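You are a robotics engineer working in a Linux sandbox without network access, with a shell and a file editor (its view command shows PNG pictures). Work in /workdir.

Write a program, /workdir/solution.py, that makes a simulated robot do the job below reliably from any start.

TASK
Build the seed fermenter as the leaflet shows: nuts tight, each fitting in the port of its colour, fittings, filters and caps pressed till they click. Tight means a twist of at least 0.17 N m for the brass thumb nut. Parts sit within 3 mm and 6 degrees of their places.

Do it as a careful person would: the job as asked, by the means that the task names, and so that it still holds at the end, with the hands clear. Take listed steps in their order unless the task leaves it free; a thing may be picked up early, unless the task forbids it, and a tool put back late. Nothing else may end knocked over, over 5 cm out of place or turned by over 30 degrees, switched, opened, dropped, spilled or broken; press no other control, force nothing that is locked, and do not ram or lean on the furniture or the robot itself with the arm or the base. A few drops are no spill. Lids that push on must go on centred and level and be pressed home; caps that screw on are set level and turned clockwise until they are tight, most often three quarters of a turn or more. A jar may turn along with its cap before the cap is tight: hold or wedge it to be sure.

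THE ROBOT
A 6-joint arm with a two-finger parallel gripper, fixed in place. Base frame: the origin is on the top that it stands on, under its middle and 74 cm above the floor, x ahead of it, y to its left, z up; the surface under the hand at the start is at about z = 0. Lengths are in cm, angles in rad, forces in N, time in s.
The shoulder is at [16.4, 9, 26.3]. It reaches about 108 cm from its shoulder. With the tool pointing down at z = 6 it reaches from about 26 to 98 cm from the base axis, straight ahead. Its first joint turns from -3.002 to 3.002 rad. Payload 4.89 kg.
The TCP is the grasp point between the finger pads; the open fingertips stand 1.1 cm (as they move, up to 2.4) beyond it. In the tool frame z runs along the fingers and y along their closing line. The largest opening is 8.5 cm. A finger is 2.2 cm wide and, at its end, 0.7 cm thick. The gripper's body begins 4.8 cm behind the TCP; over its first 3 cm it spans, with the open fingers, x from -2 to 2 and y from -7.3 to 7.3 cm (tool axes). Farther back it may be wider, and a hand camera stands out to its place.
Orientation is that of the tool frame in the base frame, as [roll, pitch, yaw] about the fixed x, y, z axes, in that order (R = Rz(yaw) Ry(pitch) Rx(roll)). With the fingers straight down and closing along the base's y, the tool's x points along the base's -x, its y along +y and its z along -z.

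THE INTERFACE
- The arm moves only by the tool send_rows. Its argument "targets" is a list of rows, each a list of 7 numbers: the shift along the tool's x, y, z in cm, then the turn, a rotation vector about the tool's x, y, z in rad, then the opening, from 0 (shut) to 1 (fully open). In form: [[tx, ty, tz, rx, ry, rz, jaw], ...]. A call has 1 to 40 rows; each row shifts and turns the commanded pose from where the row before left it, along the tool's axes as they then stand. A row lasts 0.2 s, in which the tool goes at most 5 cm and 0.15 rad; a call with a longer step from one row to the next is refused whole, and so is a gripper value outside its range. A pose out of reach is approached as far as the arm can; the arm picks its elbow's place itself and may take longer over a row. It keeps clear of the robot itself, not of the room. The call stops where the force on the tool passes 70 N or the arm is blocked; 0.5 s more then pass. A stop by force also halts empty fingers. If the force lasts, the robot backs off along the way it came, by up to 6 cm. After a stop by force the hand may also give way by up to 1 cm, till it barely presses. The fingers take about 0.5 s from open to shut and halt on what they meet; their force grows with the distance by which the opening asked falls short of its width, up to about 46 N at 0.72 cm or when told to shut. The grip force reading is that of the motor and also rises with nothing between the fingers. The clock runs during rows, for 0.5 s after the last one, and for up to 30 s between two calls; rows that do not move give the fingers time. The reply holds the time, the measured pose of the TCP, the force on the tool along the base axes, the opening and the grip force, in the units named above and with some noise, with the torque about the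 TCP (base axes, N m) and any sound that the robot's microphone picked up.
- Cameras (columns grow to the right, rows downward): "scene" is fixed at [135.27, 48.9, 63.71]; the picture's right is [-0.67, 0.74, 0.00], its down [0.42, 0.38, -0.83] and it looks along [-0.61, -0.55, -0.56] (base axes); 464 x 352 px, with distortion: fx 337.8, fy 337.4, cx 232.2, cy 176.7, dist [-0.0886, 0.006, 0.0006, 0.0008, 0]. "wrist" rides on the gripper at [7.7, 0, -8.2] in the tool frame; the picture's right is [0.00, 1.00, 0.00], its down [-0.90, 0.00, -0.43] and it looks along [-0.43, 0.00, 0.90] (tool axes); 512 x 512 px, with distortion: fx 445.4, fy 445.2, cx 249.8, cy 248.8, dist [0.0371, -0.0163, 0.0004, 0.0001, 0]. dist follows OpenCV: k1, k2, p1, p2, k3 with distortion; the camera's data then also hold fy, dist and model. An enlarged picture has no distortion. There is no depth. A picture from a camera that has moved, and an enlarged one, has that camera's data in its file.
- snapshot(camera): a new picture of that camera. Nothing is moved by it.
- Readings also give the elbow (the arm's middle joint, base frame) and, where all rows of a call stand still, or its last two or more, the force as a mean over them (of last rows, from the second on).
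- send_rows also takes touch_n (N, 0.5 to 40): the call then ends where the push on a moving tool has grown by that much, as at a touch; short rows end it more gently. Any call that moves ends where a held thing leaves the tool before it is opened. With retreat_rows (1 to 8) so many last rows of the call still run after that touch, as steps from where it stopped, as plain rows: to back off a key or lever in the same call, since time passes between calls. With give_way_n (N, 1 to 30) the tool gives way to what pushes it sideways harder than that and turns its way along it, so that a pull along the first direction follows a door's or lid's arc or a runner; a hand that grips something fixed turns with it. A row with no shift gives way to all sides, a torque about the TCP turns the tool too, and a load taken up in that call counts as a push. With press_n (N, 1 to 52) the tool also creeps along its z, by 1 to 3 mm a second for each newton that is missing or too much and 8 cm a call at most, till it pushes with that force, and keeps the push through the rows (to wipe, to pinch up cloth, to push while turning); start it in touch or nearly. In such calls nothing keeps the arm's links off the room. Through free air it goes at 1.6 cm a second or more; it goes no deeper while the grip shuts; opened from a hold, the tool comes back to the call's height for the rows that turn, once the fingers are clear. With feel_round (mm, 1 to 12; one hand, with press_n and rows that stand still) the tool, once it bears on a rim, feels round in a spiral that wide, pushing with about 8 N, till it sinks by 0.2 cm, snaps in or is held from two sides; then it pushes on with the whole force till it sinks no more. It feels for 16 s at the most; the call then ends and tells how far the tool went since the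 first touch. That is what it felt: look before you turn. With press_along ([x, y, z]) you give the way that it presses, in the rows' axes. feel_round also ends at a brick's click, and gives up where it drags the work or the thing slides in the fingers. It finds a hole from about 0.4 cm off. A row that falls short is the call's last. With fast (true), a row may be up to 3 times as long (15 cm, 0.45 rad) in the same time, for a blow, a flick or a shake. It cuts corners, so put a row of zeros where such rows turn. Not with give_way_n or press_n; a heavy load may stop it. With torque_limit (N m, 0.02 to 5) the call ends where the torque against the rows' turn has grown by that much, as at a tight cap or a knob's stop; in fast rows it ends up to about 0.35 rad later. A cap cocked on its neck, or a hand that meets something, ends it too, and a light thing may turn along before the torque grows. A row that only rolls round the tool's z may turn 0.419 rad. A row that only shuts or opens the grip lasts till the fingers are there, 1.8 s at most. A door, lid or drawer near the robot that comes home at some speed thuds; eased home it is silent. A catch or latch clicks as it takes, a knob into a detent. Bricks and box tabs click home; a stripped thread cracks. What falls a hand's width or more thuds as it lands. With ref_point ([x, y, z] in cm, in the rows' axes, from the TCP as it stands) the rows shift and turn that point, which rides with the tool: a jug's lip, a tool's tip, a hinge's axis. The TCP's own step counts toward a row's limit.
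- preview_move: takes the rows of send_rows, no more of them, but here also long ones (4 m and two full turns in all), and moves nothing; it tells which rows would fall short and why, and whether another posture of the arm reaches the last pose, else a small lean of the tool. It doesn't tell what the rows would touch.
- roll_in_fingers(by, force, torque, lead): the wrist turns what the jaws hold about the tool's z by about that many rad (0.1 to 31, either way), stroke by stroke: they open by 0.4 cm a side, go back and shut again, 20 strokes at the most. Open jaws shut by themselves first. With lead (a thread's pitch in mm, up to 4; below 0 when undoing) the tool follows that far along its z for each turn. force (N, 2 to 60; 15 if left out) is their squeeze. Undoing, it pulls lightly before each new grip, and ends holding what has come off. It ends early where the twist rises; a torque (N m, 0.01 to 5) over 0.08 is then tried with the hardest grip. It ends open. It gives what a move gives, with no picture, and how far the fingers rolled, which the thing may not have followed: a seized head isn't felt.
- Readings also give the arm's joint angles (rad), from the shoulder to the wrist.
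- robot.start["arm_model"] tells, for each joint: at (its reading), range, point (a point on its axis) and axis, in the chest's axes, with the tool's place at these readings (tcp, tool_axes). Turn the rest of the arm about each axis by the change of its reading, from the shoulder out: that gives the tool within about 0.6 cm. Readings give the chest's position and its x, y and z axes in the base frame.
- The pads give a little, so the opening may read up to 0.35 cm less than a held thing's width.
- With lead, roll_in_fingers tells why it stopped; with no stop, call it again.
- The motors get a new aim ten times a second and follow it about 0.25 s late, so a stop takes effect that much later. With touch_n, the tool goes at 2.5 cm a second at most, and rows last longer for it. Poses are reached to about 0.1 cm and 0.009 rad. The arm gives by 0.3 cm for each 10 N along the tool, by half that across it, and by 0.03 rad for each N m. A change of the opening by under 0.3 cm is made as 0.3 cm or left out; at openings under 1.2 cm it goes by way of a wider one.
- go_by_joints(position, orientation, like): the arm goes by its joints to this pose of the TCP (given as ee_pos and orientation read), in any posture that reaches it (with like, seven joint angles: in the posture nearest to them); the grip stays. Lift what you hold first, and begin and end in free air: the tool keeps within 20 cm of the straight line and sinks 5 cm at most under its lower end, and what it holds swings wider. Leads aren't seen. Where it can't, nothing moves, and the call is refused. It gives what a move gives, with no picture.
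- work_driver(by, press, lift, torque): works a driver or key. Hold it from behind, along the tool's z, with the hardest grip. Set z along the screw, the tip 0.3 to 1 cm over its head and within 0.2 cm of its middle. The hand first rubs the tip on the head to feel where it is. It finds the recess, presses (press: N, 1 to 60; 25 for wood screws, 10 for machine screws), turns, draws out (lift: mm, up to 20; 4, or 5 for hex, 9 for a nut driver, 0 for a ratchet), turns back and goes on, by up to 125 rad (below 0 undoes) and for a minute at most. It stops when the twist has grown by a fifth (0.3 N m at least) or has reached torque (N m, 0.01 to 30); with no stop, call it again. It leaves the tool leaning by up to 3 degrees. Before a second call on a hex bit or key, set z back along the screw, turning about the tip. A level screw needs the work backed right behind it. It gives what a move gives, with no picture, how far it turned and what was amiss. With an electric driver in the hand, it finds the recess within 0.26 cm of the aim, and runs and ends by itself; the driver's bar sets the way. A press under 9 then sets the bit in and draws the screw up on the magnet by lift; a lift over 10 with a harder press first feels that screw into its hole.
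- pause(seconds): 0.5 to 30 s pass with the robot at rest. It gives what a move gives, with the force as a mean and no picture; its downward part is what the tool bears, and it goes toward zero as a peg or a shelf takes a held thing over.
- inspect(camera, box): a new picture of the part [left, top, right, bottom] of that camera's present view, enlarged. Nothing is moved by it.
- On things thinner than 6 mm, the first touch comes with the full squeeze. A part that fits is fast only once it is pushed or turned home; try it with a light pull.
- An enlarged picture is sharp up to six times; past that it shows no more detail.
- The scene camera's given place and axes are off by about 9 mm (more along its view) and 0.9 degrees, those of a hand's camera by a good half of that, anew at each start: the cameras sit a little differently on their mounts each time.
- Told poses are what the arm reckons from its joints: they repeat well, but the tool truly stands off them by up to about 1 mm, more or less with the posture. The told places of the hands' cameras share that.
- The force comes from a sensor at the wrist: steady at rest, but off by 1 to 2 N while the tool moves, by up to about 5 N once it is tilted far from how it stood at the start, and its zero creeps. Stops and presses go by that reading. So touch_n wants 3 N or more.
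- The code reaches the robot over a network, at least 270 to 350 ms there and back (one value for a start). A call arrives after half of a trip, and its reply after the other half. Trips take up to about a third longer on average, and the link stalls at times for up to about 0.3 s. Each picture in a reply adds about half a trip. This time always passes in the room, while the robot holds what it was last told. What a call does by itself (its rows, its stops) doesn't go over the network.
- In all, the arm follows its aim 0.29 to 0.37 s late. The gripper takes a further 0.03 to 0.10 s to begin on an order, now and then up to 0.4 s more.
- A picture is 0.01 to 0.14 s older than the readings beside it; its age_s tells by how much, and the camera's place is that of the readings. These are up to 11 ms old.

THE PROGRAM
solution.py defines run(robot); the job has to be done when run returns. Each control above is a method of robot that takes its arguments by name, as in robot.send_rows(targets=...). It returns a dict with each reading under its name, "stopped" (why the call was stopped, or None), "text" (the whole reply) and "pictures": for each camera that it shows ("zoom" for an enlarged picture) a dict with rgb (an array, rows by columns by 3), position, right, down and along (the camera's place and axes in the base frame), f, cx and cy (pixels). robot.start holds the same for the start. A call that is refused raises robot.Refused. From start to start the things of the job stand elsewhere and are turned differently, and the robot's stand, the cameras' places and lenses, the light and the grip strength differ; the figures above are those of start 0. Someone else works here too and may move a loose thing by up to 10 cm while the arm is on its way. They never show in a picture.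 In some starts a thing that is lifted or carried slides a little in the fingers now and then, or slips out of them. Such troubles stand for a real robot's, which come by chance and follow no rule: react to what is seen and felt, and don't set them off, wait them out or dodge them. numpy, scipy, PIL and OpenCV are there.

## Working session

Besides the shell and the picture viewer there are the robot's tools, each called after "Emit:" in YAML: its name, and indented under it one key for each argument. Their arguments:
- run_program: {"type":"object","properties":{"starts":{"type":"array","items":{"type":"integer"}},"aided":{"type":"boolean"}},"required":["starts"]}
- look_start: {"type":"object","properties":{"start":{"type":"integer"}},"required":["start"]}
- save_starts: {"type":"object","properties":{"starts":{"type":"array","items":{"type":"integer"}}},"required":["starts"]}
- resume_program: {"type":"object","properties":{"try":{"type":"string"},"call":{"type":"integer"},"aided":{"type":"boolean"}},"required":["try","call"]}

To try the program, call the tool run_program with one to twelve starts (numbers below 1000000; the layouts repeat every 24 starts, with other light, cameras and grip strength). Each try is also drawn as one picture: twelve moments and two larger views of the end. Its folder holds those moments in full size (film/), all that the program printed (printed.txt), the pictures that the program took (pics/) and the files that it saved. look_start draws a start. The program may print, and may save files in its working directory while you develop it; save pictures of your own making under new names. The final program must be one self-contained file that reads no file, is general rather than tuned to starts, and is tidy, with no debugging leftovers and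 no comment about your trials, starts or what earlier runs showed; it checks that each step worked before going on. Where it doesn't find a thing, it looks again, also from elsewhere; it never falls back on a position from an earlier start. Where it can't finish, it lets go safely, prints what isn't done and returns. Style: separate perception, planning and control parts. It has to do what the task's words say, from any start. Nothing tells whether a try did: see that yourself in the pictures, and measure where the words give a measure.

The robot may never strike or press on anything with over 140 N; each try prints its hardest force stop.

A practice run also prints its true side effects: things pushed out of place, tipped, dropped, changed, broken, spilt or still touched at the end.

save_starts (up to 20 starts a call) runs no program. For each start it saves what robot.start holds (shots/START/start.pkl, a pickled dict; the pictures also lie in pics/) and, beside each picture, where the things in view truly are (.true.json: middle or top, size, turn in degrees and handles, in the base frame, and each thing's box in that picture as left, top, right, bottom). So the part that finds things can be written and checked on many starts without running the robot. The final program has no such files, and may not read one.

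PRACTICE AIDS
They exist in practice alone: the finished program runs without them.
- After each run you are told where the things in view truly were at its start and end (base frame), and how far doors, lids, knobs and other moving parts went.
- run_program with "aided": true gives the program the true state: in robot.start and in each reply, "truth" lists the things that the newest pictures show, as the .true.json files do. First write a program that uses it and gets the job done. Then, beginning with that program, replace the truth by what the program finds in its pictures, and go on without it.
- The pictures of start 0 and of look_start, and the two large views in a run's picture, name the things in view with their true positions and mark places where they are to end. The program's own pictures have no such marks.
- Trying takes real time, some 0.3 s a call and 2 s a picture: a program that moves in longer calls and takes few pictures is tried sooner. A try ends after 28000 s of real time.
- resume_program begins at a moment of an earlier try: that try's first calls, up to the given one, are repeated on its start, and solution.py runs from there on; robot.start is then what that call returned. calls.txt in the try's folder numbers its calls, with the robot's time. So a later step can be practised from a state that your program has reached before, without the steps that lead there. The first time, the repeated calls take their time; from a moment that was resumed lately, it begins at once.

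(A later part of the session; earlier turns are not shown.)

Emit:
run_program:
  starts: [0,1,2,3,4,5,6,7,8,9,10,11]
  aided: true

```text
start 0: the program ran to its end; ended at 1392 s after 740 calls; force stops 0; side effects: none; picture: runs/028_start0/film.png
truly, at the start (base frame, cm): fermenter vessel middle [72.0, -1.3, 7.5], turned 172.0 degrees; steel turbine middle [92.5, 2.4, 1.2], turned 173.0 degrees; white spacer sleeve middle [85.9, 1.9, 1.0], turned -148.0 degrees; teal impeller middle [97.8, 8.9, 1.2], turned 157.0 degrees; red seal ring middle [110.8, -2.2, 0.6], turned -161.0 degrees; beige head plate middle [93.1, -10.7, 1.7], turned -179.0 degrees; purple spindle cap middle [97.9, 0.1, 0.7], turned -149.0 degrees; brass thumb nut middle [63.8, 12.2, 0.9], turned -179.0 degrees; brass thumb nut middle [50.7, -6.5, 0.9], turned -173.0 degrees; brass thumb nut middle [41.4, -2.5, 0.9], turned -144.0 degrees; red acidity probe middle [39.3, -18.7, 7.1], turned 169.0 degrees; blue oxygen probe middle [56.6, -22.0, 7.1], turned 169.0 degrees; yellow temperature sensor middle [43.6, -19.5, 7.0], turned 169.0 degrees; green air sparger middle [34.9, -17.9, 7.5], turned 169.0 degrees; orange sample pipe middle [52.2, -21.2, 7.0], turned 169.0 degrees; black blanking bung middle [60.9, -22.8, 9.8], turned 169.0 degrees
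truly, at the end (base frame, cm): fermenter vessel middle [71.9, -1.4, 7.5], turned 172.0 degrees; steel turbine middle [71.9, -1.4, 5.2], turned 168.0 degrees; white spacer sleeve middle [71.9, -1.3, 7.4], turned -152.0 degrees; red seal ring middle [71.9, -1.4, 12.2], turned -171.0 degrees; beige head plate middle [71.7, -2.4, 14.5], turned 172.0 degrees; brass thumb nut middle [70.9, -7.9, 14.8], turned 127.0 degrees; brass thumb nut middle [78.2, 0.6, 14.8], turned -153.0 degrees; brass thumb nut middle [66.4, 2.2, 14.8], turned 70.0 degrees; red acidity probe middle [73.1, -4.7, 11.9], turned -134.0 degrees; blue oxygen probe middle [69.7, -4.2, 11.9], turned -174.0 degrees; yellow temperature sensor middle [75.3, -1.9, 11.8], turned -159.0 degrees; green air sparger middle [68.4, -0.9, 12.3], turned -154.0 degrees; orange sample pipe middle [74.0, 1.3, 11.8], turned -129.0 degrees; black blanking bung middle [70.5, 1.8, 14.5], turned -164.0 degrees; green inlet filter middle [68.3, -0.9, 19.6], turned -161.0 degrees; orange sample cap middle [74.0, 1.3, 17.9], turned -126.0 degrees
The fermenter is built.

start 1: the program ran to its end; ended at 3231 s after 1236 calls; force stops 0; side effects: none; picture: runs/028_start1/film.png
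truly, at the start (base frame, cm): fermenter vessel middle [71.1, -7.6, 7.5], turned -177.0 degrees; steel turbine middle [86.0, 15.1, 1.2], turned 167.0 degrees; white spacer sleeve middle [80.6, 12.7, 1.0], turned -179.0 degrees; teal impeller middle [97.1, 6.4, 1.2], turned -172.0 degrees; red seal ring middle [109.9, -0.2, 0.6], turned 178.0 degrees; beige head plate middle [91.4, -8.1, 1.7], turned -155.0 degrees; purple spindle cap middle [103.3, 8.6, 0.7], turned -175.0 degrees; brass thumb nut middle [52.8, -2.3, 0.9], turned 152.0 degrees; brass thumb nut middle [53.4, -8.5, 0.9], turned 161.0 degrees; brass thumb nut middle [46.8, 5.5, 0.9], turned -179.0 degrees; red acidity probe middle [34.7, -19.5, 7.1], turned 180.0 degrees; blue oxygen probe middle [52.3, -19.5, 7.1], turned 180.0 degrees; yellow temperature sensor middle [39.1, -19.5, 7.0], turned 180.0 degrees; green air sparger middle [30.3, -19.5, 7.5], turned 180.0 degrees; orange sample pipe middle [47.9, -19.5, 7.0], turned 180.0 degrees; black blanking bung middle [56.7, -19.5, 9.8], turned 180.0 degrees
truly, at the end (base frame, cm): fermenter vessel middle [71.1, -7.6, 7.5], turned -177.0 degrees; steel turbine middle [71.1, -7.6, 5.2], turned 11.0 degrees; red seal ring middle [71.1, -7.6, 12.2], turned 162.0 degrees; beige head plate middle [71.2, -8.7, 14.5], turned -177.0 degrees; brass thumb nut middle [76.9, -4.5, 15.4], turned 151.0 degrees; brass thumb nut middle [71.5, -14.2, 15.4], turned 175.0 degrees; brass thumb nut middle [65.0, -5.2, 15.4], turned 117.0 degrees; red acidity probe middle [65.8, -22.5, 0.8], turned -96.0 degrees; blue oxygen probe middle [65.3, -20.9, 0.8], turned -91.0 degrees; yellow temperature sensor middle [75.1, -23.1, 1.2], turned -101.0 degrees; green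 air sparger middle [67.7, -7.9, 12.3], turned 120.0 degrees; orange sample pipe middle [72.7, -4.6, 11.8], turned -163.0 degrees; black blanking bung middle [69.2, -4.8, 14.6], turned -121.0 degrees; green inlet filter middle [67.7, -7.9, 19.6], turned 82.0 degrees; orange sample cap middle [72.7, -4.6, 17.9], turned -157.0 degrees; white exhaust filter middle [42.1, -1.3, 1.5], turned -158.0 degrees

start 2: the program ran to its end; ended at 1893 s after 856 calls; force stops 0; side effects: none; picture: runs/028_start2/film.png
truly, at the start (base frame, cm): fermenter vessel middle [71.3, -0.2, 7.5], turned 165.0 degrees; steel turbine middle [73.1, 13.9, 1.2], turned 143.0 degrees; white spacer sleeve middle [92.0, 2.3, 1.0], turned 171.0 degrees; teal impeller middle [97.0, 4.4, 1.2], turned -164.0 degrees; red seal ring middle [109.4, -2.3, 0.6], turned 147.0 degrees; beige head plate middle [91.7, -9.2, 1.7], turned 168.0 degrees; purple spindle cap middle [101.1, 15.5, 0.7], turned 155.0 degrees; brass thumb nut middle [56.9, 2.9, 0.9], turned -155.0 degrees; brass thumb nut middle [52.1, -0.5, 0.9], turned 172.0 degrees; red acidity probe middle [39.4, -23.8, 7.1], turned -160.0 degrees; blue oxygen probe middle [56.0, -17.7, 7.1], turned -160.0 degrees; yellow temperature sensor middle [43.6, -22.3, 7.0], turned -160.0 degrees; green air sparger middle [35.3, -25.3, 7.5], turned -160.0 degrees; orange sample pipe middle [51.8, -19.3, 7.0], turned -160.0 degrees; black blanking bung middle [60.1, -16.2, 9.8], turned -160.0 degrees; green inlet filter middle [62.0, 13.9, 1.5], turned -156.0 degrees
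truly, at the end (base frame, cm): fermenter vessel middle [71.3, -0.2, 7.5], turned 166.0 degrees; steel turbine middle [71.4, -0.2, 5.2], turned 101.0 degrees; white spacer sleeve middle [71.3, -0.2, 7.4], turned -114.0 degrees; beige head plate middle [71.1, -1.2, 14.5], turned 165.0 degrees; brass thumb nut middle [77.8, 1.0, 15.4], turned -156.0 degrees; brass thumb nut middle [64.6, 3.2, 3.7], turned 173.0 degrees; brass thumb nut middle [69.7, -6.6, 15.4], turned -151.0 degrees; red acidity probe middle [37.3, -36.3, 0.8], turned -172.0 degrees; blue oxygen probe middle [56.0, -17.7, 7.1], turned -160.0 degrees; yellow temperature sensor middle [43.6, -22.3, 7.0], turned -160.0 degrees; green air sparger middle [35.3, -25.3, 7.5], turned -160.0 degrees; orange sample pipe middle [51.8, -19.3, 7.0], turned -160.0 degrees; black blanking bung middle [33.7, -38.0, 0.9], turned 99.0 degrees; green inlet filter middle [62.0, 13.9, 1.5], turned -156.0 degrees; orange sample cap middle [55.2, 14.8, 0.9], turned -173.0 degrees; finned condenser middle [47.7, -20.8, 11.2], turned -160.0 degrees

start 3: the program ran to its end; ended at 2893 s after 1230 calls; force stops 1, the hardest at 154 N; side effects: ws tip on the floor; picture: runs/028_start3/film.png
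truly, at the start (base frame, cm): fermenter vessel middle [73.3, -3.6, 7.5], turned 169.0 degrees; steel turbine middle [73.3, 14.3, 1.2], turned -166.0 degrees; white spacer sleeve middle [92.5, 13.8, 1.0], turned -168.0 degrees; teal impeller middle [86.7, 15.7, 1.2], turned -169.0 degrees; red seal ring middle [111.0, 2.5, 0.6], turned 171.0 degrees; beige head plate middle [94.5, -3.5, 1.7], turned 173.0 degrees; purple spindle cap middle [98.0, 13.5, 0.7], turned -170.0 degrees; brass thumb nut middle [61.0, 0.3, 0.9], turned -175.0 degrees; brass thumb nut middle [51.2, 5.4, 0.9], turned 166.0 degrees; brass thumb nut middle [45.5, 2.0, 0.9], turned 157.0 degrees; red acidity probe middle [31.0, -10.8, 7.1], turned -168.0 degrees; blue oxygen probe middle [48.2, -7.2, 7.1], turned -168.0 degrees; yellow temperature sensor middle [35.3, -9.9, 7.0], turned -168.0 degrees; green air sparger middle [26.7, -11.7, 7.5], turned -168.0 degrees; orange sample pipe middle [43.9, -8.1, 7.0], turned -168.0 degrees; black blanking bung middle [52.5, -6.3, 9.8], turned -168.0 degrees
truly, at the end (base frame, cm): fermenter vessel middle [73.3, -3.6, 7.5], turned 169.0 degrees; steel turbine middle [73.3, -3.6, 5.2], turned 169.0 degrees; white spacer sleeve middle [73.3, -3.6, 7.4], turned 172.0 degrees; teal impeller middle [73.4, -3.9, 9.6], turned -71.0 degrees; beige head plate middle [73.0, -4.6, 14.5], turned 169.0 degrees; brass thumb nut middle [72.1, -10.1, 15.4], turned -152.0 degrees; brass thumb nut middle [79.7, -2.0, 15.4], turned 170.0 degrees; brass thumb nut middle [68.0, 0.2, 15.4], turned -112.0 degrees; red acidity probe middle [75.1, -5.8, 14.8], turned 66.0 degrees; blue oxygen probe middle [70.9, -6.3, 11.9], turned -150.0 degrees; yellow temperature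 sensor middle [35.2, -9.9, 7.0], turned 89.0 degrees; green air sparger middle [69.8, -2.9, 12.3], turned 81.0 degrees; orange sample pipe middle [75.5, -1.0, 11.8], turned 104.0 degrees; black blanking bung middle [72.1, -0.3, 14.6], turned -157.0 degrees; green inlet filter middle [69.8, -2.9, 19.6], turned 68.0 degrees; orange sample cap middle [75.5, -1.0, 17.9], turned -162.0 degrees

start 4: the program ran to its end; ended at 1505 s after 816 calls; force stops 1, the hardest at 70 N; side effects: none; picture: runs/028_start4/film.png
truly, at the start (base frame, cm): fermenter vessel middle [70.9, -2.2, 7.5], turned -179.0 degrees; steel turbine middle [84.3, 10.2, 1.2], turned -168.0 degrees; white spacer sleeve middle [90.3, 15.3, 1.0], turned -159.0 degrees; teal impeller middle [100.3, 12.8, 1.2], turned -176.0 degrees; red seal ring middle [110.2, -5.3, 0.6], turned -159.0 degrees; beige head plate middle [90.9, -7.6, 1.7], turned -171.0 degrees; purple spindle cap middle [108.7, 5.4, 0.7], turned -164.0 degrees; brass thumb nut middle [59.0, 1.2, 0.9], turned -168.0 degrees; brass thumb nut middle [62.4, 13.0, 0.9], turned 174.0 degrees; brass thumb nut middle [50.1, 2.8, 0.9], turned 167.0 degrees; red acidity probe middle [34.5, -11.1, 7.1], turned -172.0 degrees; blue oxygen probe middle [51.9, -8.5, 7.1], turned -172.0 degrees; yellow temperature sensor middle [38.8, -10.4, 7.0], turned -172.0 degrees; green air sparger middle [30.1, -11.7, 7.5], turned -172.0 degrees; orange sample pipe middle [47.6, -9.1, 7.0], turned -172.0 degrees; black blanking bung middle [56.3, -7.9, 9.8], turned -172.0 degrees
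truly, at the end (base frame, cm): fermenter vessel middle [70.9, -2.3, 7.5], turned -179.0 degrees; steel turbine middle [70.9, -2.3, 5.2], turned -176.0 degrees; beige head plate middle [70.9, -3.3, 14.5], turned -179.0 degrees; brass thumb nut middle [76.8, 0.7, 14.8], turned -5.0 degrees; brass thumb nut middle [64.8, 0.4, 14.8], turned -17.0 degrees; brass thumb nut middle [71.0, -8.9, 14.8], turned 100.0 degrees; red acidity probe middle [72.7, -5.3, 11.9], turned 139.0 degrees; blue oxygen probe middle [69.2, -5.4, 11.9], turned -165.0 degrees; yellow temperature sensor middle [74.4, -2.3, 11.8], turned -145.0 degrees; green air sparger middle [67.4, -2.4, 12.3], turned -134.0 degrees; orange sample pipe middle [72.5, 0.7, 11.8], turned -101.0 degrees; black blanking bung middle [69.0, 0.7, 14.5], turned -161.0 degrees; green inlet filter middle [67.3, -2.4, 19.6], turned 179.0 degrees; orange sample cap middle [72.5, 0.7, 17.9], turned -148.0 degrees; finned condenser middle [70.8, -2.3, 18.2], turned -151.0 degrees; white exhaust filter middle [70.8, -2.3, 22.4], turned -154.0 degrees
The fermenter is built.

start 5: the program ran to its end; ended at 3285 s after 1149 calls; force stops 0; side effects: ws nut0 on the floor; ws nut2 on the floor; picture: runs/028_start5/film.png
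truly, at the start (base frame, cm): fermenter vessel middle [70.2, -5.3, 7.5], turned 172.0 degrees; steel turbine middle [78.8, 14.9, 1.2], turned 152.0 degrees; white spacer sleeve middle [82.4, 6.9, 1.0], turned 153.0 degrees; teal impeller middle [93.6, 5.1, 1.2], turned 160.0 degrees; red seal ring middle [106.6, -5.6, 0.6], turned 160.0 degrees; beige head plate middle [89.4, -7.6, 1.7], turned 179.0 degrees; purple spindle cap middle [103.7, 8.2, 0.7], turned 177.0 degrees; brass thumb nut middle [64.1, 13.9, 0.9], turned -174.0 degrees; brass thumb nut middle [63.5, 6.8, 0.9], turned 178.0 degrees; brass thumb nut middle [56.9, 15.5, 0.9], turned -149.0 degrees; red acidity probe middle [33.3, -12.0, 7.1], turned -173.0 degrees; blue oxygen probe middle [50.8, -10.0, 7.1], turned -173.0 degrees; yellow temperature sensor middle [37.7, -11.5, 7.0], turned -173.0 degrees; green air sparger middle [29.0, -12.6, 7.5], turned -173.0 degrees; orange sample pipe middle [46.4, -10.5, 7.0], turned -173.0 degrees; black blanking bung middle [55.2, -9.5, 9.8], turned -173.0 degrees
truly, at the end (base frame, cm): fermenter vessel middle [70.1, -5.3, 7.5], turned 172.0 degrees; steel turbine middle [70.1, -5.3, 5.2], turned 103.0 degrees; red seal ring middle [76.5, -3.6, 8.4], turned -130.0 degrees; beige head plate middle [69.9, -6.3, 14.7], turned 172.0 degrees; brass thumb nut middle [69.2, -11.8, 15.4], turned 164.0 degrees; red acidity probe middle [33.3, -12.0, 7.1], turned -173.0 degrees; yellow temperature sensor middle [37.7, -11.5, 7.0], turned -173.0 degrees; green air sparger middle [29.0, -12.6, 7.5], turned -173.0 degrees; green inlet filter middle [54.5, 8.1, 1.5], turned -156.0 degrees; orange sample cap middle [58.4, -0.7, 0.9], turned -145.0 degrees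; finned condenser middle [42.1, -11.0, 11.2], turned -173.0 degrees; white exhaust filter middle [52.8, -1.3, 1.5], turned -148.0 degrees

start 6: the program ran to its end; ended at 706 s after 187 calls; force stops 1, the hardest at 70 N; side effects: none; picture: runs/028_start6/film.png
truly, at the start (base frame, cm): fermenter vessel middle [70.7, -4.9, 7.5], turned -170.0 degrees; steel turbine middle [75.0, 13.1, 1.2], turned -142.0 degrees; white spacer sleeve middle [81.9, 16.4, 1.0], turned 172.0 degrees; teal impeller middle [97.2, 10.1, 1.2], turned -158.0 degrees; red seal ring middle [110.1, 0.8, 0.6], turned -146.0 degrees; beige head plate middle [90.3, -2.5, 1.7], turned 169.0 degrees; purple spindle cap middle [93.4, 15.4, 0.7], turned -178.0 degrees; brass thumb nut middle [68.3, 8.6, 0.9], turned 156.0 degrees; brass thumb nut middle [55.1, 0.3, 0.9], turned 160.0 degrees; brass thumb nut middle [56.7, 4.8, 0.9], turned -171.0 degrees; red acidity probe middle [34.3, -13.3, 7.1], turned -170.0 degrees; blue oxygen probe middle [51.7, -10.2, 7.1], turned -170.0 degrees; yellow temperature sensor middle [38.7, -12.5, 7.0], turned -170.0 degrees; green air sparger middle [30.0, -14.1, 7.5], turned -170.0 degrees; orange sample pipe middle [47.3, -11.0, 7.0], turned -170.0 degrees; black blanking bung middle [56.0, -9.5, 9.8], turned -170.0 degrees
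truly, at the end (base frame, cm): fermenter vessel middle [70.7, -4.9, 7.5], turned -170.0 degrees; steel turbine middle [70.8, -4.9, 5.2], turned -170.0 degrees; teal impeller middle [104.9, 15.1, 1.2], turned 172.0 degrees; red seal ring middle [110.1, 0.8, 0.6], turned -146.0 degrees; beige head plate middle [90.3, -2.5, 1.7], turned 169.0 degrees; purple spindle cap middle [93.4, 15.4, 0.7], turned -178.0 degrees; brass thumb nut middle [68.3, 8.6, 0.9], turned 156.0 degrees; brass thumb nut middle [55.1, 0.3, 0.9], turned 160.0 degrees; brass thumb nut middle [56.7, 4.8, 0.9], turned -171.0 degrees; red acidity probe middle [34.3, -13.3, 7.1], turned -170.0 degrees; blue oxygen probe middle [51.7, -10.2, 7.1], turned -170.0 degrees; yellow temperature sensor middle [38.7, -12.5, 7.0], turned -170.0 degrees; green air sparger middle [30.0, -14.1, 7.5], turned -170.0 degrees; orange sample pipe middle [47.3, -11.0, 7.0], turned -170.0 degrees; black blanking bung middle [56.0, -9.5, 9.8], turned -170.0 degrees; green inlet filter middle [56.5, 12.2, 1.5], turned 172.0 degrees
Stopped, as the impeller is not where it was. Not done: impeller, spindle cap, seal ring, head plate, thumb nut, blanking bung, acidity probe, oxygen probe, temperature sensor, air sparger, sample pipe, condenser, sample cap, inlet filter, exhaust filter.

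start 7: the program ran to its end; ended at 1605 s after 428 calls; force stops 0; side effects: ws turbine on the floor; picture: runs/028_start7/film.png
truly, at the start (base frame, cm): fermenter vessel middle [69.3, -0.7, 7.5], turned 176.0 degrees; steel turbine middle [82.2, 10.3, 1.2], turned -180.0 degrees; white spacer sleeve middle [80.2, 15.0, 1.0], turned -148.0 degrees; teal impeller middle [97.0, 14.8, 1.2], turned -173.0 degrees; red seal ring middle [108.9, -0.8, 0.6], turned 160.0 degrees; beige head plate middle [92.5, -2.7, 1.7], turned 180.0 degrees; purple spindle cap middle [103.5, 16.6, 0.7], turned 166.0 degrees; brass thumb nut middle [55.8, -5.0, 0.9], turned 162.0 degrees; brass thumb nut middle [64.9, 11.9, 0.9], turned 178.0 degrees; brass thumb nut middle [57.4, 2.1, 0.9], turned 154.0 degrees; red acidity probe middle [36.6, -17.5, 7.1], turned 170.0 degrees; blue oxygen probe middle [53.9, -20.6, 7.1], turned 170.0 degrees; yellow temperature sensor middle [40.9, -18.3, 7.0], turned 170.0 degrees; green air sparger middle [32.2, -16.7, 7.5], turned 170.0 degrees; orange sample pipe middle [49.6, -19.8, 7.0], turned 170.0 degrees; black blanking bung middle [58.2, -21.4, 9.8], turned 170.0 degrees
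truly, at the end (base frame, cm): fermenter vessel middle [69.4, -0.7, 7.5], turned 176.0 degrees; steel turbine middle [136.5, 20.6, -72.8], turned 8.0 degrees; white spacer sleeve middle [80.2, 15.0, 1.0], turned -148.0 degrees; teal impeller middle [97.0, 14.8, 1.2], turned -173.0 degrees; red seal ring middle [69.3, -0.7, 12.2], turned 154.0 degrees; beige head plate middle [79.4, -2.0, 5.6], turned -141.0 degrees; purple spindle cap middle [103.5, 16.6, 0.7], turned 166.0 degrees; brass thumb nut middle [68.9, -7.3, 15.4], turned 62.0 degrees; brass thumb nut middle [63.6, 2.5, 15.4], turned 168.0 degrees; brass thumb nut middle [75.5, 1.7, 15.4], turned 159.0 degrees; red acidity probe middle [36.6, -17.5, 7.1], turned 170.0 degrees; yellow temperature sensor middle [40.9, -18.3, 7.0], turned 170.0 degrees; green air sparger middle [32.2, -16.7, 7.5], turned 170.0 degrees; orange sample pipe middle [49.6, -19.8, 7.0], turned 170.0 degrees; green inlet filter middle [50.5, 4.0, 1.5], turned -162.0 degrees; orange sample cap middle [50.5, 8.3, 0.9], turned -160.0 degrees

start 8: the program ran to its end; ended at 1342 s after 685 calls; force stops 0; side effects: none; picture: runs/028_start8/film.png
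truly, at the start (base frame, cm): fermenter vessel middle [70.9, 0.7, 7.5], turned -178.0 degrees; steel turbine middle [80.9, 15.4, 1.2], turned -166.0 degrees; white spacer sleeve middle [87.0, 15.8, 1.0], turned -178.0 degrees; teal impeller middle [97.5, 14.8, 1.2], turned 162.0 degrees; red seal ring middle [108.4, -8.8, 0.6], turned -153.0 degrees; beige head plate middle [90.2, -5.1, 1.7], turned -160.0 degrees; purple spindle cap middle [109.5, 11.3, 0.7], turned 162.0 degrees; brass thumb nut middle [58.3, 3.9, 0.9], turned 152.0 degrees; brass thumb nut middle [55.7, 15.3, 0.9], turned -151.0 degrees; brass thumb nut middle [45.4, -1.8, 0.9], turned 175.0 degrees; red acidity probe middle [42.7, -16.8, 7.1], turned 168.0 degrees; blue oxygen probe middle [59.9, -20.5, 7.1], turned 168.0 degrees; yellow temperature sensor middle [47.0, -17.7, 7.0], turned 168.0 degrees; green air sparger middle [38.4, -15.9, 7.5], turned 168.0 degrees; orange sample pipe middle [55.6, -19.6, 7.0], turned 168.0 degrees; black blanking bung middle [64.2, -21.4, 9.8], turned 168.0 degrees
truly, at the end (base frame, cm): fermenter vessel middle [70.9, 0.7, 7.5], turned -178.0 degrees; beige head plate middle [70.9, -0.3, 14.5], turned -178.0 degrees; brass thumb nut middle [71.1, -5.9, 14.8], turned 74.0 degrees; brass thumb nut middle [64.9, 3.3, 14.8], turned 24.0 degrees; brass thumb nut middle [76.8, 3.7, 14.8], turned -171.0 degrees; red acidity probe middle [72.7, -2.3, 11.9], turned -125.0 degrees; blue oxygen probe middle [69.2, -2.4, 11.9], turned 170.0 degrees; yellow temperature sensor middle [74.4, 0.8, 11.8], turned -165.0 degrees; green air sparger middle [67.4, 0.5, 12.3], turned -160.0 degrees; orange sample pipe middle [72.5, 3.7, 11.8], turned -112.0 degrees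; black blanking bung middle [69.0, 3.6, 14.5], turned -170.0 degrees; green inlet filter middle [67.3, 0.5, 19.6], turned -174.0 degrees; orange sample cap middle [72.5, 3.7, 17.9], turned 158.0 degrees; finned condenser middle [70.8, 0.7, 18.2], turned -165.0 degrees; white exhaust filter middle [70.8, 0.7, 22.4], turned -169.0 degrees; probe holder middle [51.3, -18.7, 4.6], turned 168.0 degrees
The fermenter is built.

start 9: the program ran to its end; ended at 6874 s after 2266 calls; force stops 0; side effects: ws heat on the floor; picture: runs/028_start9/film.png
truly, at the start (base frame, cm): fermenter vessel middle [70.6, 0.0, 7.5], turned -173.0 degrees; steel turbine middle [77.3, 16.2, 1.2], turned 176.0 degrees; white spacer sleeve middle [84.0, 14.7, 1.0], turned -161.0 degrees; teal impeller middle [99.9, 12.2, 1.2], turned -155.0 degrees; red seal ring middle [109.9, -0.1, 0.6], turned -166.0 degrees; beige head plate middle [91.0, -5.3, 1.7], turned -167.0 degrees; purple spindle cap middle [106.3, 9.3, 0.7], turned -178.0 degrees; brass thumb nut middle [68.4, 14.4, 0.9], turned 150.0 degrees; brass thumb nut middle [51.2, 1.4, 0.9], turned -179.0 degrees; brass thumb nut middle [55.9, 1.3, 0.9], turned 153.0 degrees; red acidity probe middle [33.2, -8.7, 7.1], turned 161.0 degrees; blue oxygen probe middle [49.9, -14.3, 7.1], turned 161.0 degrees; yellow temperature sensor middle [37.4, -10.1, 7.0], turned 161.0 degrees; green air sparger middle [29.1, -7.3, 7.5], turned 161.0 degrees; orange sample pipe middle [45.7, -12.9, 7.0], turned 161.0 degrees; black blanking bung middle [54.1, -15.7, 9.8], turned 161.0 degrees
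truly, at the end (base frame, cm):

start 10: the program ran to its end; ended at 1435 s after 757 calls; force stops 0; side effects: none; picture: runs/028_start10/film.png
truly, at the start (base frame, cm): fermenter vessel middle [70.9, -6.5, 7.5], turned 177.0 degrees; steel turbine middle [84.8, 11.8, 1.2], turned 151.0 degrees; white spacer sleeve middle [95.5, 3.3, 1.0], turned -167.0 degrees; teal impeller middle [97.7, 12.7, 1.2], turned 162.0 degrees; red seal ring middle [109.4, 1.2, 0.6], turned -179.0 degrees; beige head plate middle [91.8, -9.6, 1.7], turned -179.0 degrees; purple spindle cap middle [105.5, 9.3, 0.7], turned 160.0 degrees; brass thumb nut middle [68.4, 5.8, 0.9], turned -155.0 degrees; brass thumb nut middle [51.3, 3.3, 0.9], turned 148.0 degrees; brass thumb nut middle [58.5, -3.6, 0.9], turned -177.0 degrees; red acidity probe middle [34.1, -13.4, 7.1], turned 166.0 degrees; blue oxygen probe middle [51.3, -17.5, 7.1], turned 166.0 degrees; yellow temperature sensor middle [38.4, -14.4, 7.0], turned 166.0 degrees; green air sparger middle [29.9, -12.4, 7.5], turned 166.0 degrees; orange sample pipe middle [47.0, -16.5, 7.0], turned 166.0 degrees; black blanking bung middle [55.5, -18.6, 9.8], turned 166.0 degrees
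truly, at the end (base frame, cm): fermenter vessel middle [70.7, -6.5, 7.5], turned 178.0 degrees; steel turbine middle [70.7, -6.5, 5.2], turned 118.0 degrees; beige head plate middle [70.6, -7.6, 14.5], turned 177.0 degrees; brass thumb nut middle [76.8, -3.9, 14.8], turned -157.0 degrees; brass thumb nut middle [64.8, -3.5, 14.8], turned -13.0 degrees; brass thumb nut middle [70.5, -13.1, 14.8], turned 142.0 degrees; red acidity probe middle [72.3, -9.7, 11.9], turned 139.0 degrees; blue oxygen probe middle [68.8, -9.5, 11.9], turned 173.0 degrees; yellow temperature sensor middle [74.2, -6.7, 11.8], turned -167.0 degrees; green air sparger middle [67.2, -6.4, 12.3], turned -151.0 degrees; orange sample pipe middle [72.6, -3.6, 11.8], turned -116.0 degrees; black blanking bung middle [69.1, -3.5, 14.5], turned -170.0 degrees; green inlet filter middle [67.2, -6.4, 19.6], turned 179.0 degrees; orange sample cap middle [72.5, -3.6, 17.9], turned -160.0 degrees; finned condenser middle [70.7, -6.6, 18.2], turned -121.0 degrees; white exhaust filter middle [70.6, -6.6, 22.4], turned -178.0 degrees
The fermenter is built.

start 11: the program ran to its end; ended at 1413 s after 732 calls; force stops 1, the hardest at 70 N; side effects: none; picture: runs/028_start11/film.png
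truly, at the start (base frame, cm): fermenter vessel middle [71.3, -3.8, 7.5], turned -160.0 degrees; steel turbine middle [85.6, 13.5, 1.2], turned -153.0 degrees; white spacer sleeve middle [93.6, 5.8, 1.0], turned -141.0 degrees; teal impeller middle [100.3, 10.2, 1.2], turned -156.0 degrees; red seal ring middle [111.1, 1.3, 0.6], turned 166.0 degrees; beige head plate middle [94.6, -8.8, 1.7], turned 176.0 degrees; brass thumb nut middle [71.0, 10.8, 0.9], turned -170.0 degrees; brass thumb nut middle [62.4, 10.8, 0.9], turned -179.0 degrees; brass thumb nut middle [55.4, 16.2, 0.9], turned 144.0 degrees; red acidity probe middle [34.5, -13.6, 7.1], turned -168.0 degrees; blue oxygen probe middle [51.8, -10.1, 7.1], turned -168.0 degrees; yellow temperature sensor middle [38.8, -12.7, 7.0], turned -168.0 degrees; green air sparger middle [30.2, -14.5, 7.5], turned -168.0 degrees; orange sample pipe middle [47.5, -11.0, 7.0], turned -168.0 degrees; black blanking bung middle [56.1, -9.2, 9.8], turned -168.0 degrees; green inlet filter middle [53.3, 6.4, 1.5], turned 170.0 degrees
truly, at the end (base frame, cm): fermenter vessel middle [71.3, -3.8, 7.5], turned -161.0 degrees; steel turbine middle [71.3, -3.8, 5.2], turned -162.0 degrees; beige head plate middle [71.6, -4.8, 14.5], turned -161.0 degrees; brass thumb nut middle [64.7, -3.2, 14.8], turned 116.0 degrees; brass thumb nut middle [73.5, -10.0, 14.8], turned 157.0 degrees; brass thumb nut middle [76.0, 0.8, 14.8], turned 131.0 degrees; red acidity probe middle [73.9, -6.1, 11.9], turned -108.0 degrees; yellow temperature sensor middle [74.5, -2.7, 11.8], turned -141.0 degrees; green air sparger middle [67.9, -5.0, 12.3], turned -123.0 degrees; orange sample pipe middle [71.9, -0.4, 11.8], turned -148.0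 degrees; black blanking bung middle [68.6, -1.6, 14.5], turned -158.0 degrees; green inlet filter middle [67.9, -5.0, 19.6], turned 159.0 degrees; orange sample cap middle [71.9, -0.4, 17.9], turned 136.0 degrees; finned condenser middle [71.2, -3.8, 18.2], turned -144.0 degrees; white exhaust filter middle [71.2, -3.8, 22.4], turned -176.0 degrees; probe holder middle [43.1, -11.9, 4.6], turned -168.0 degrees
The fermenter is built.
```

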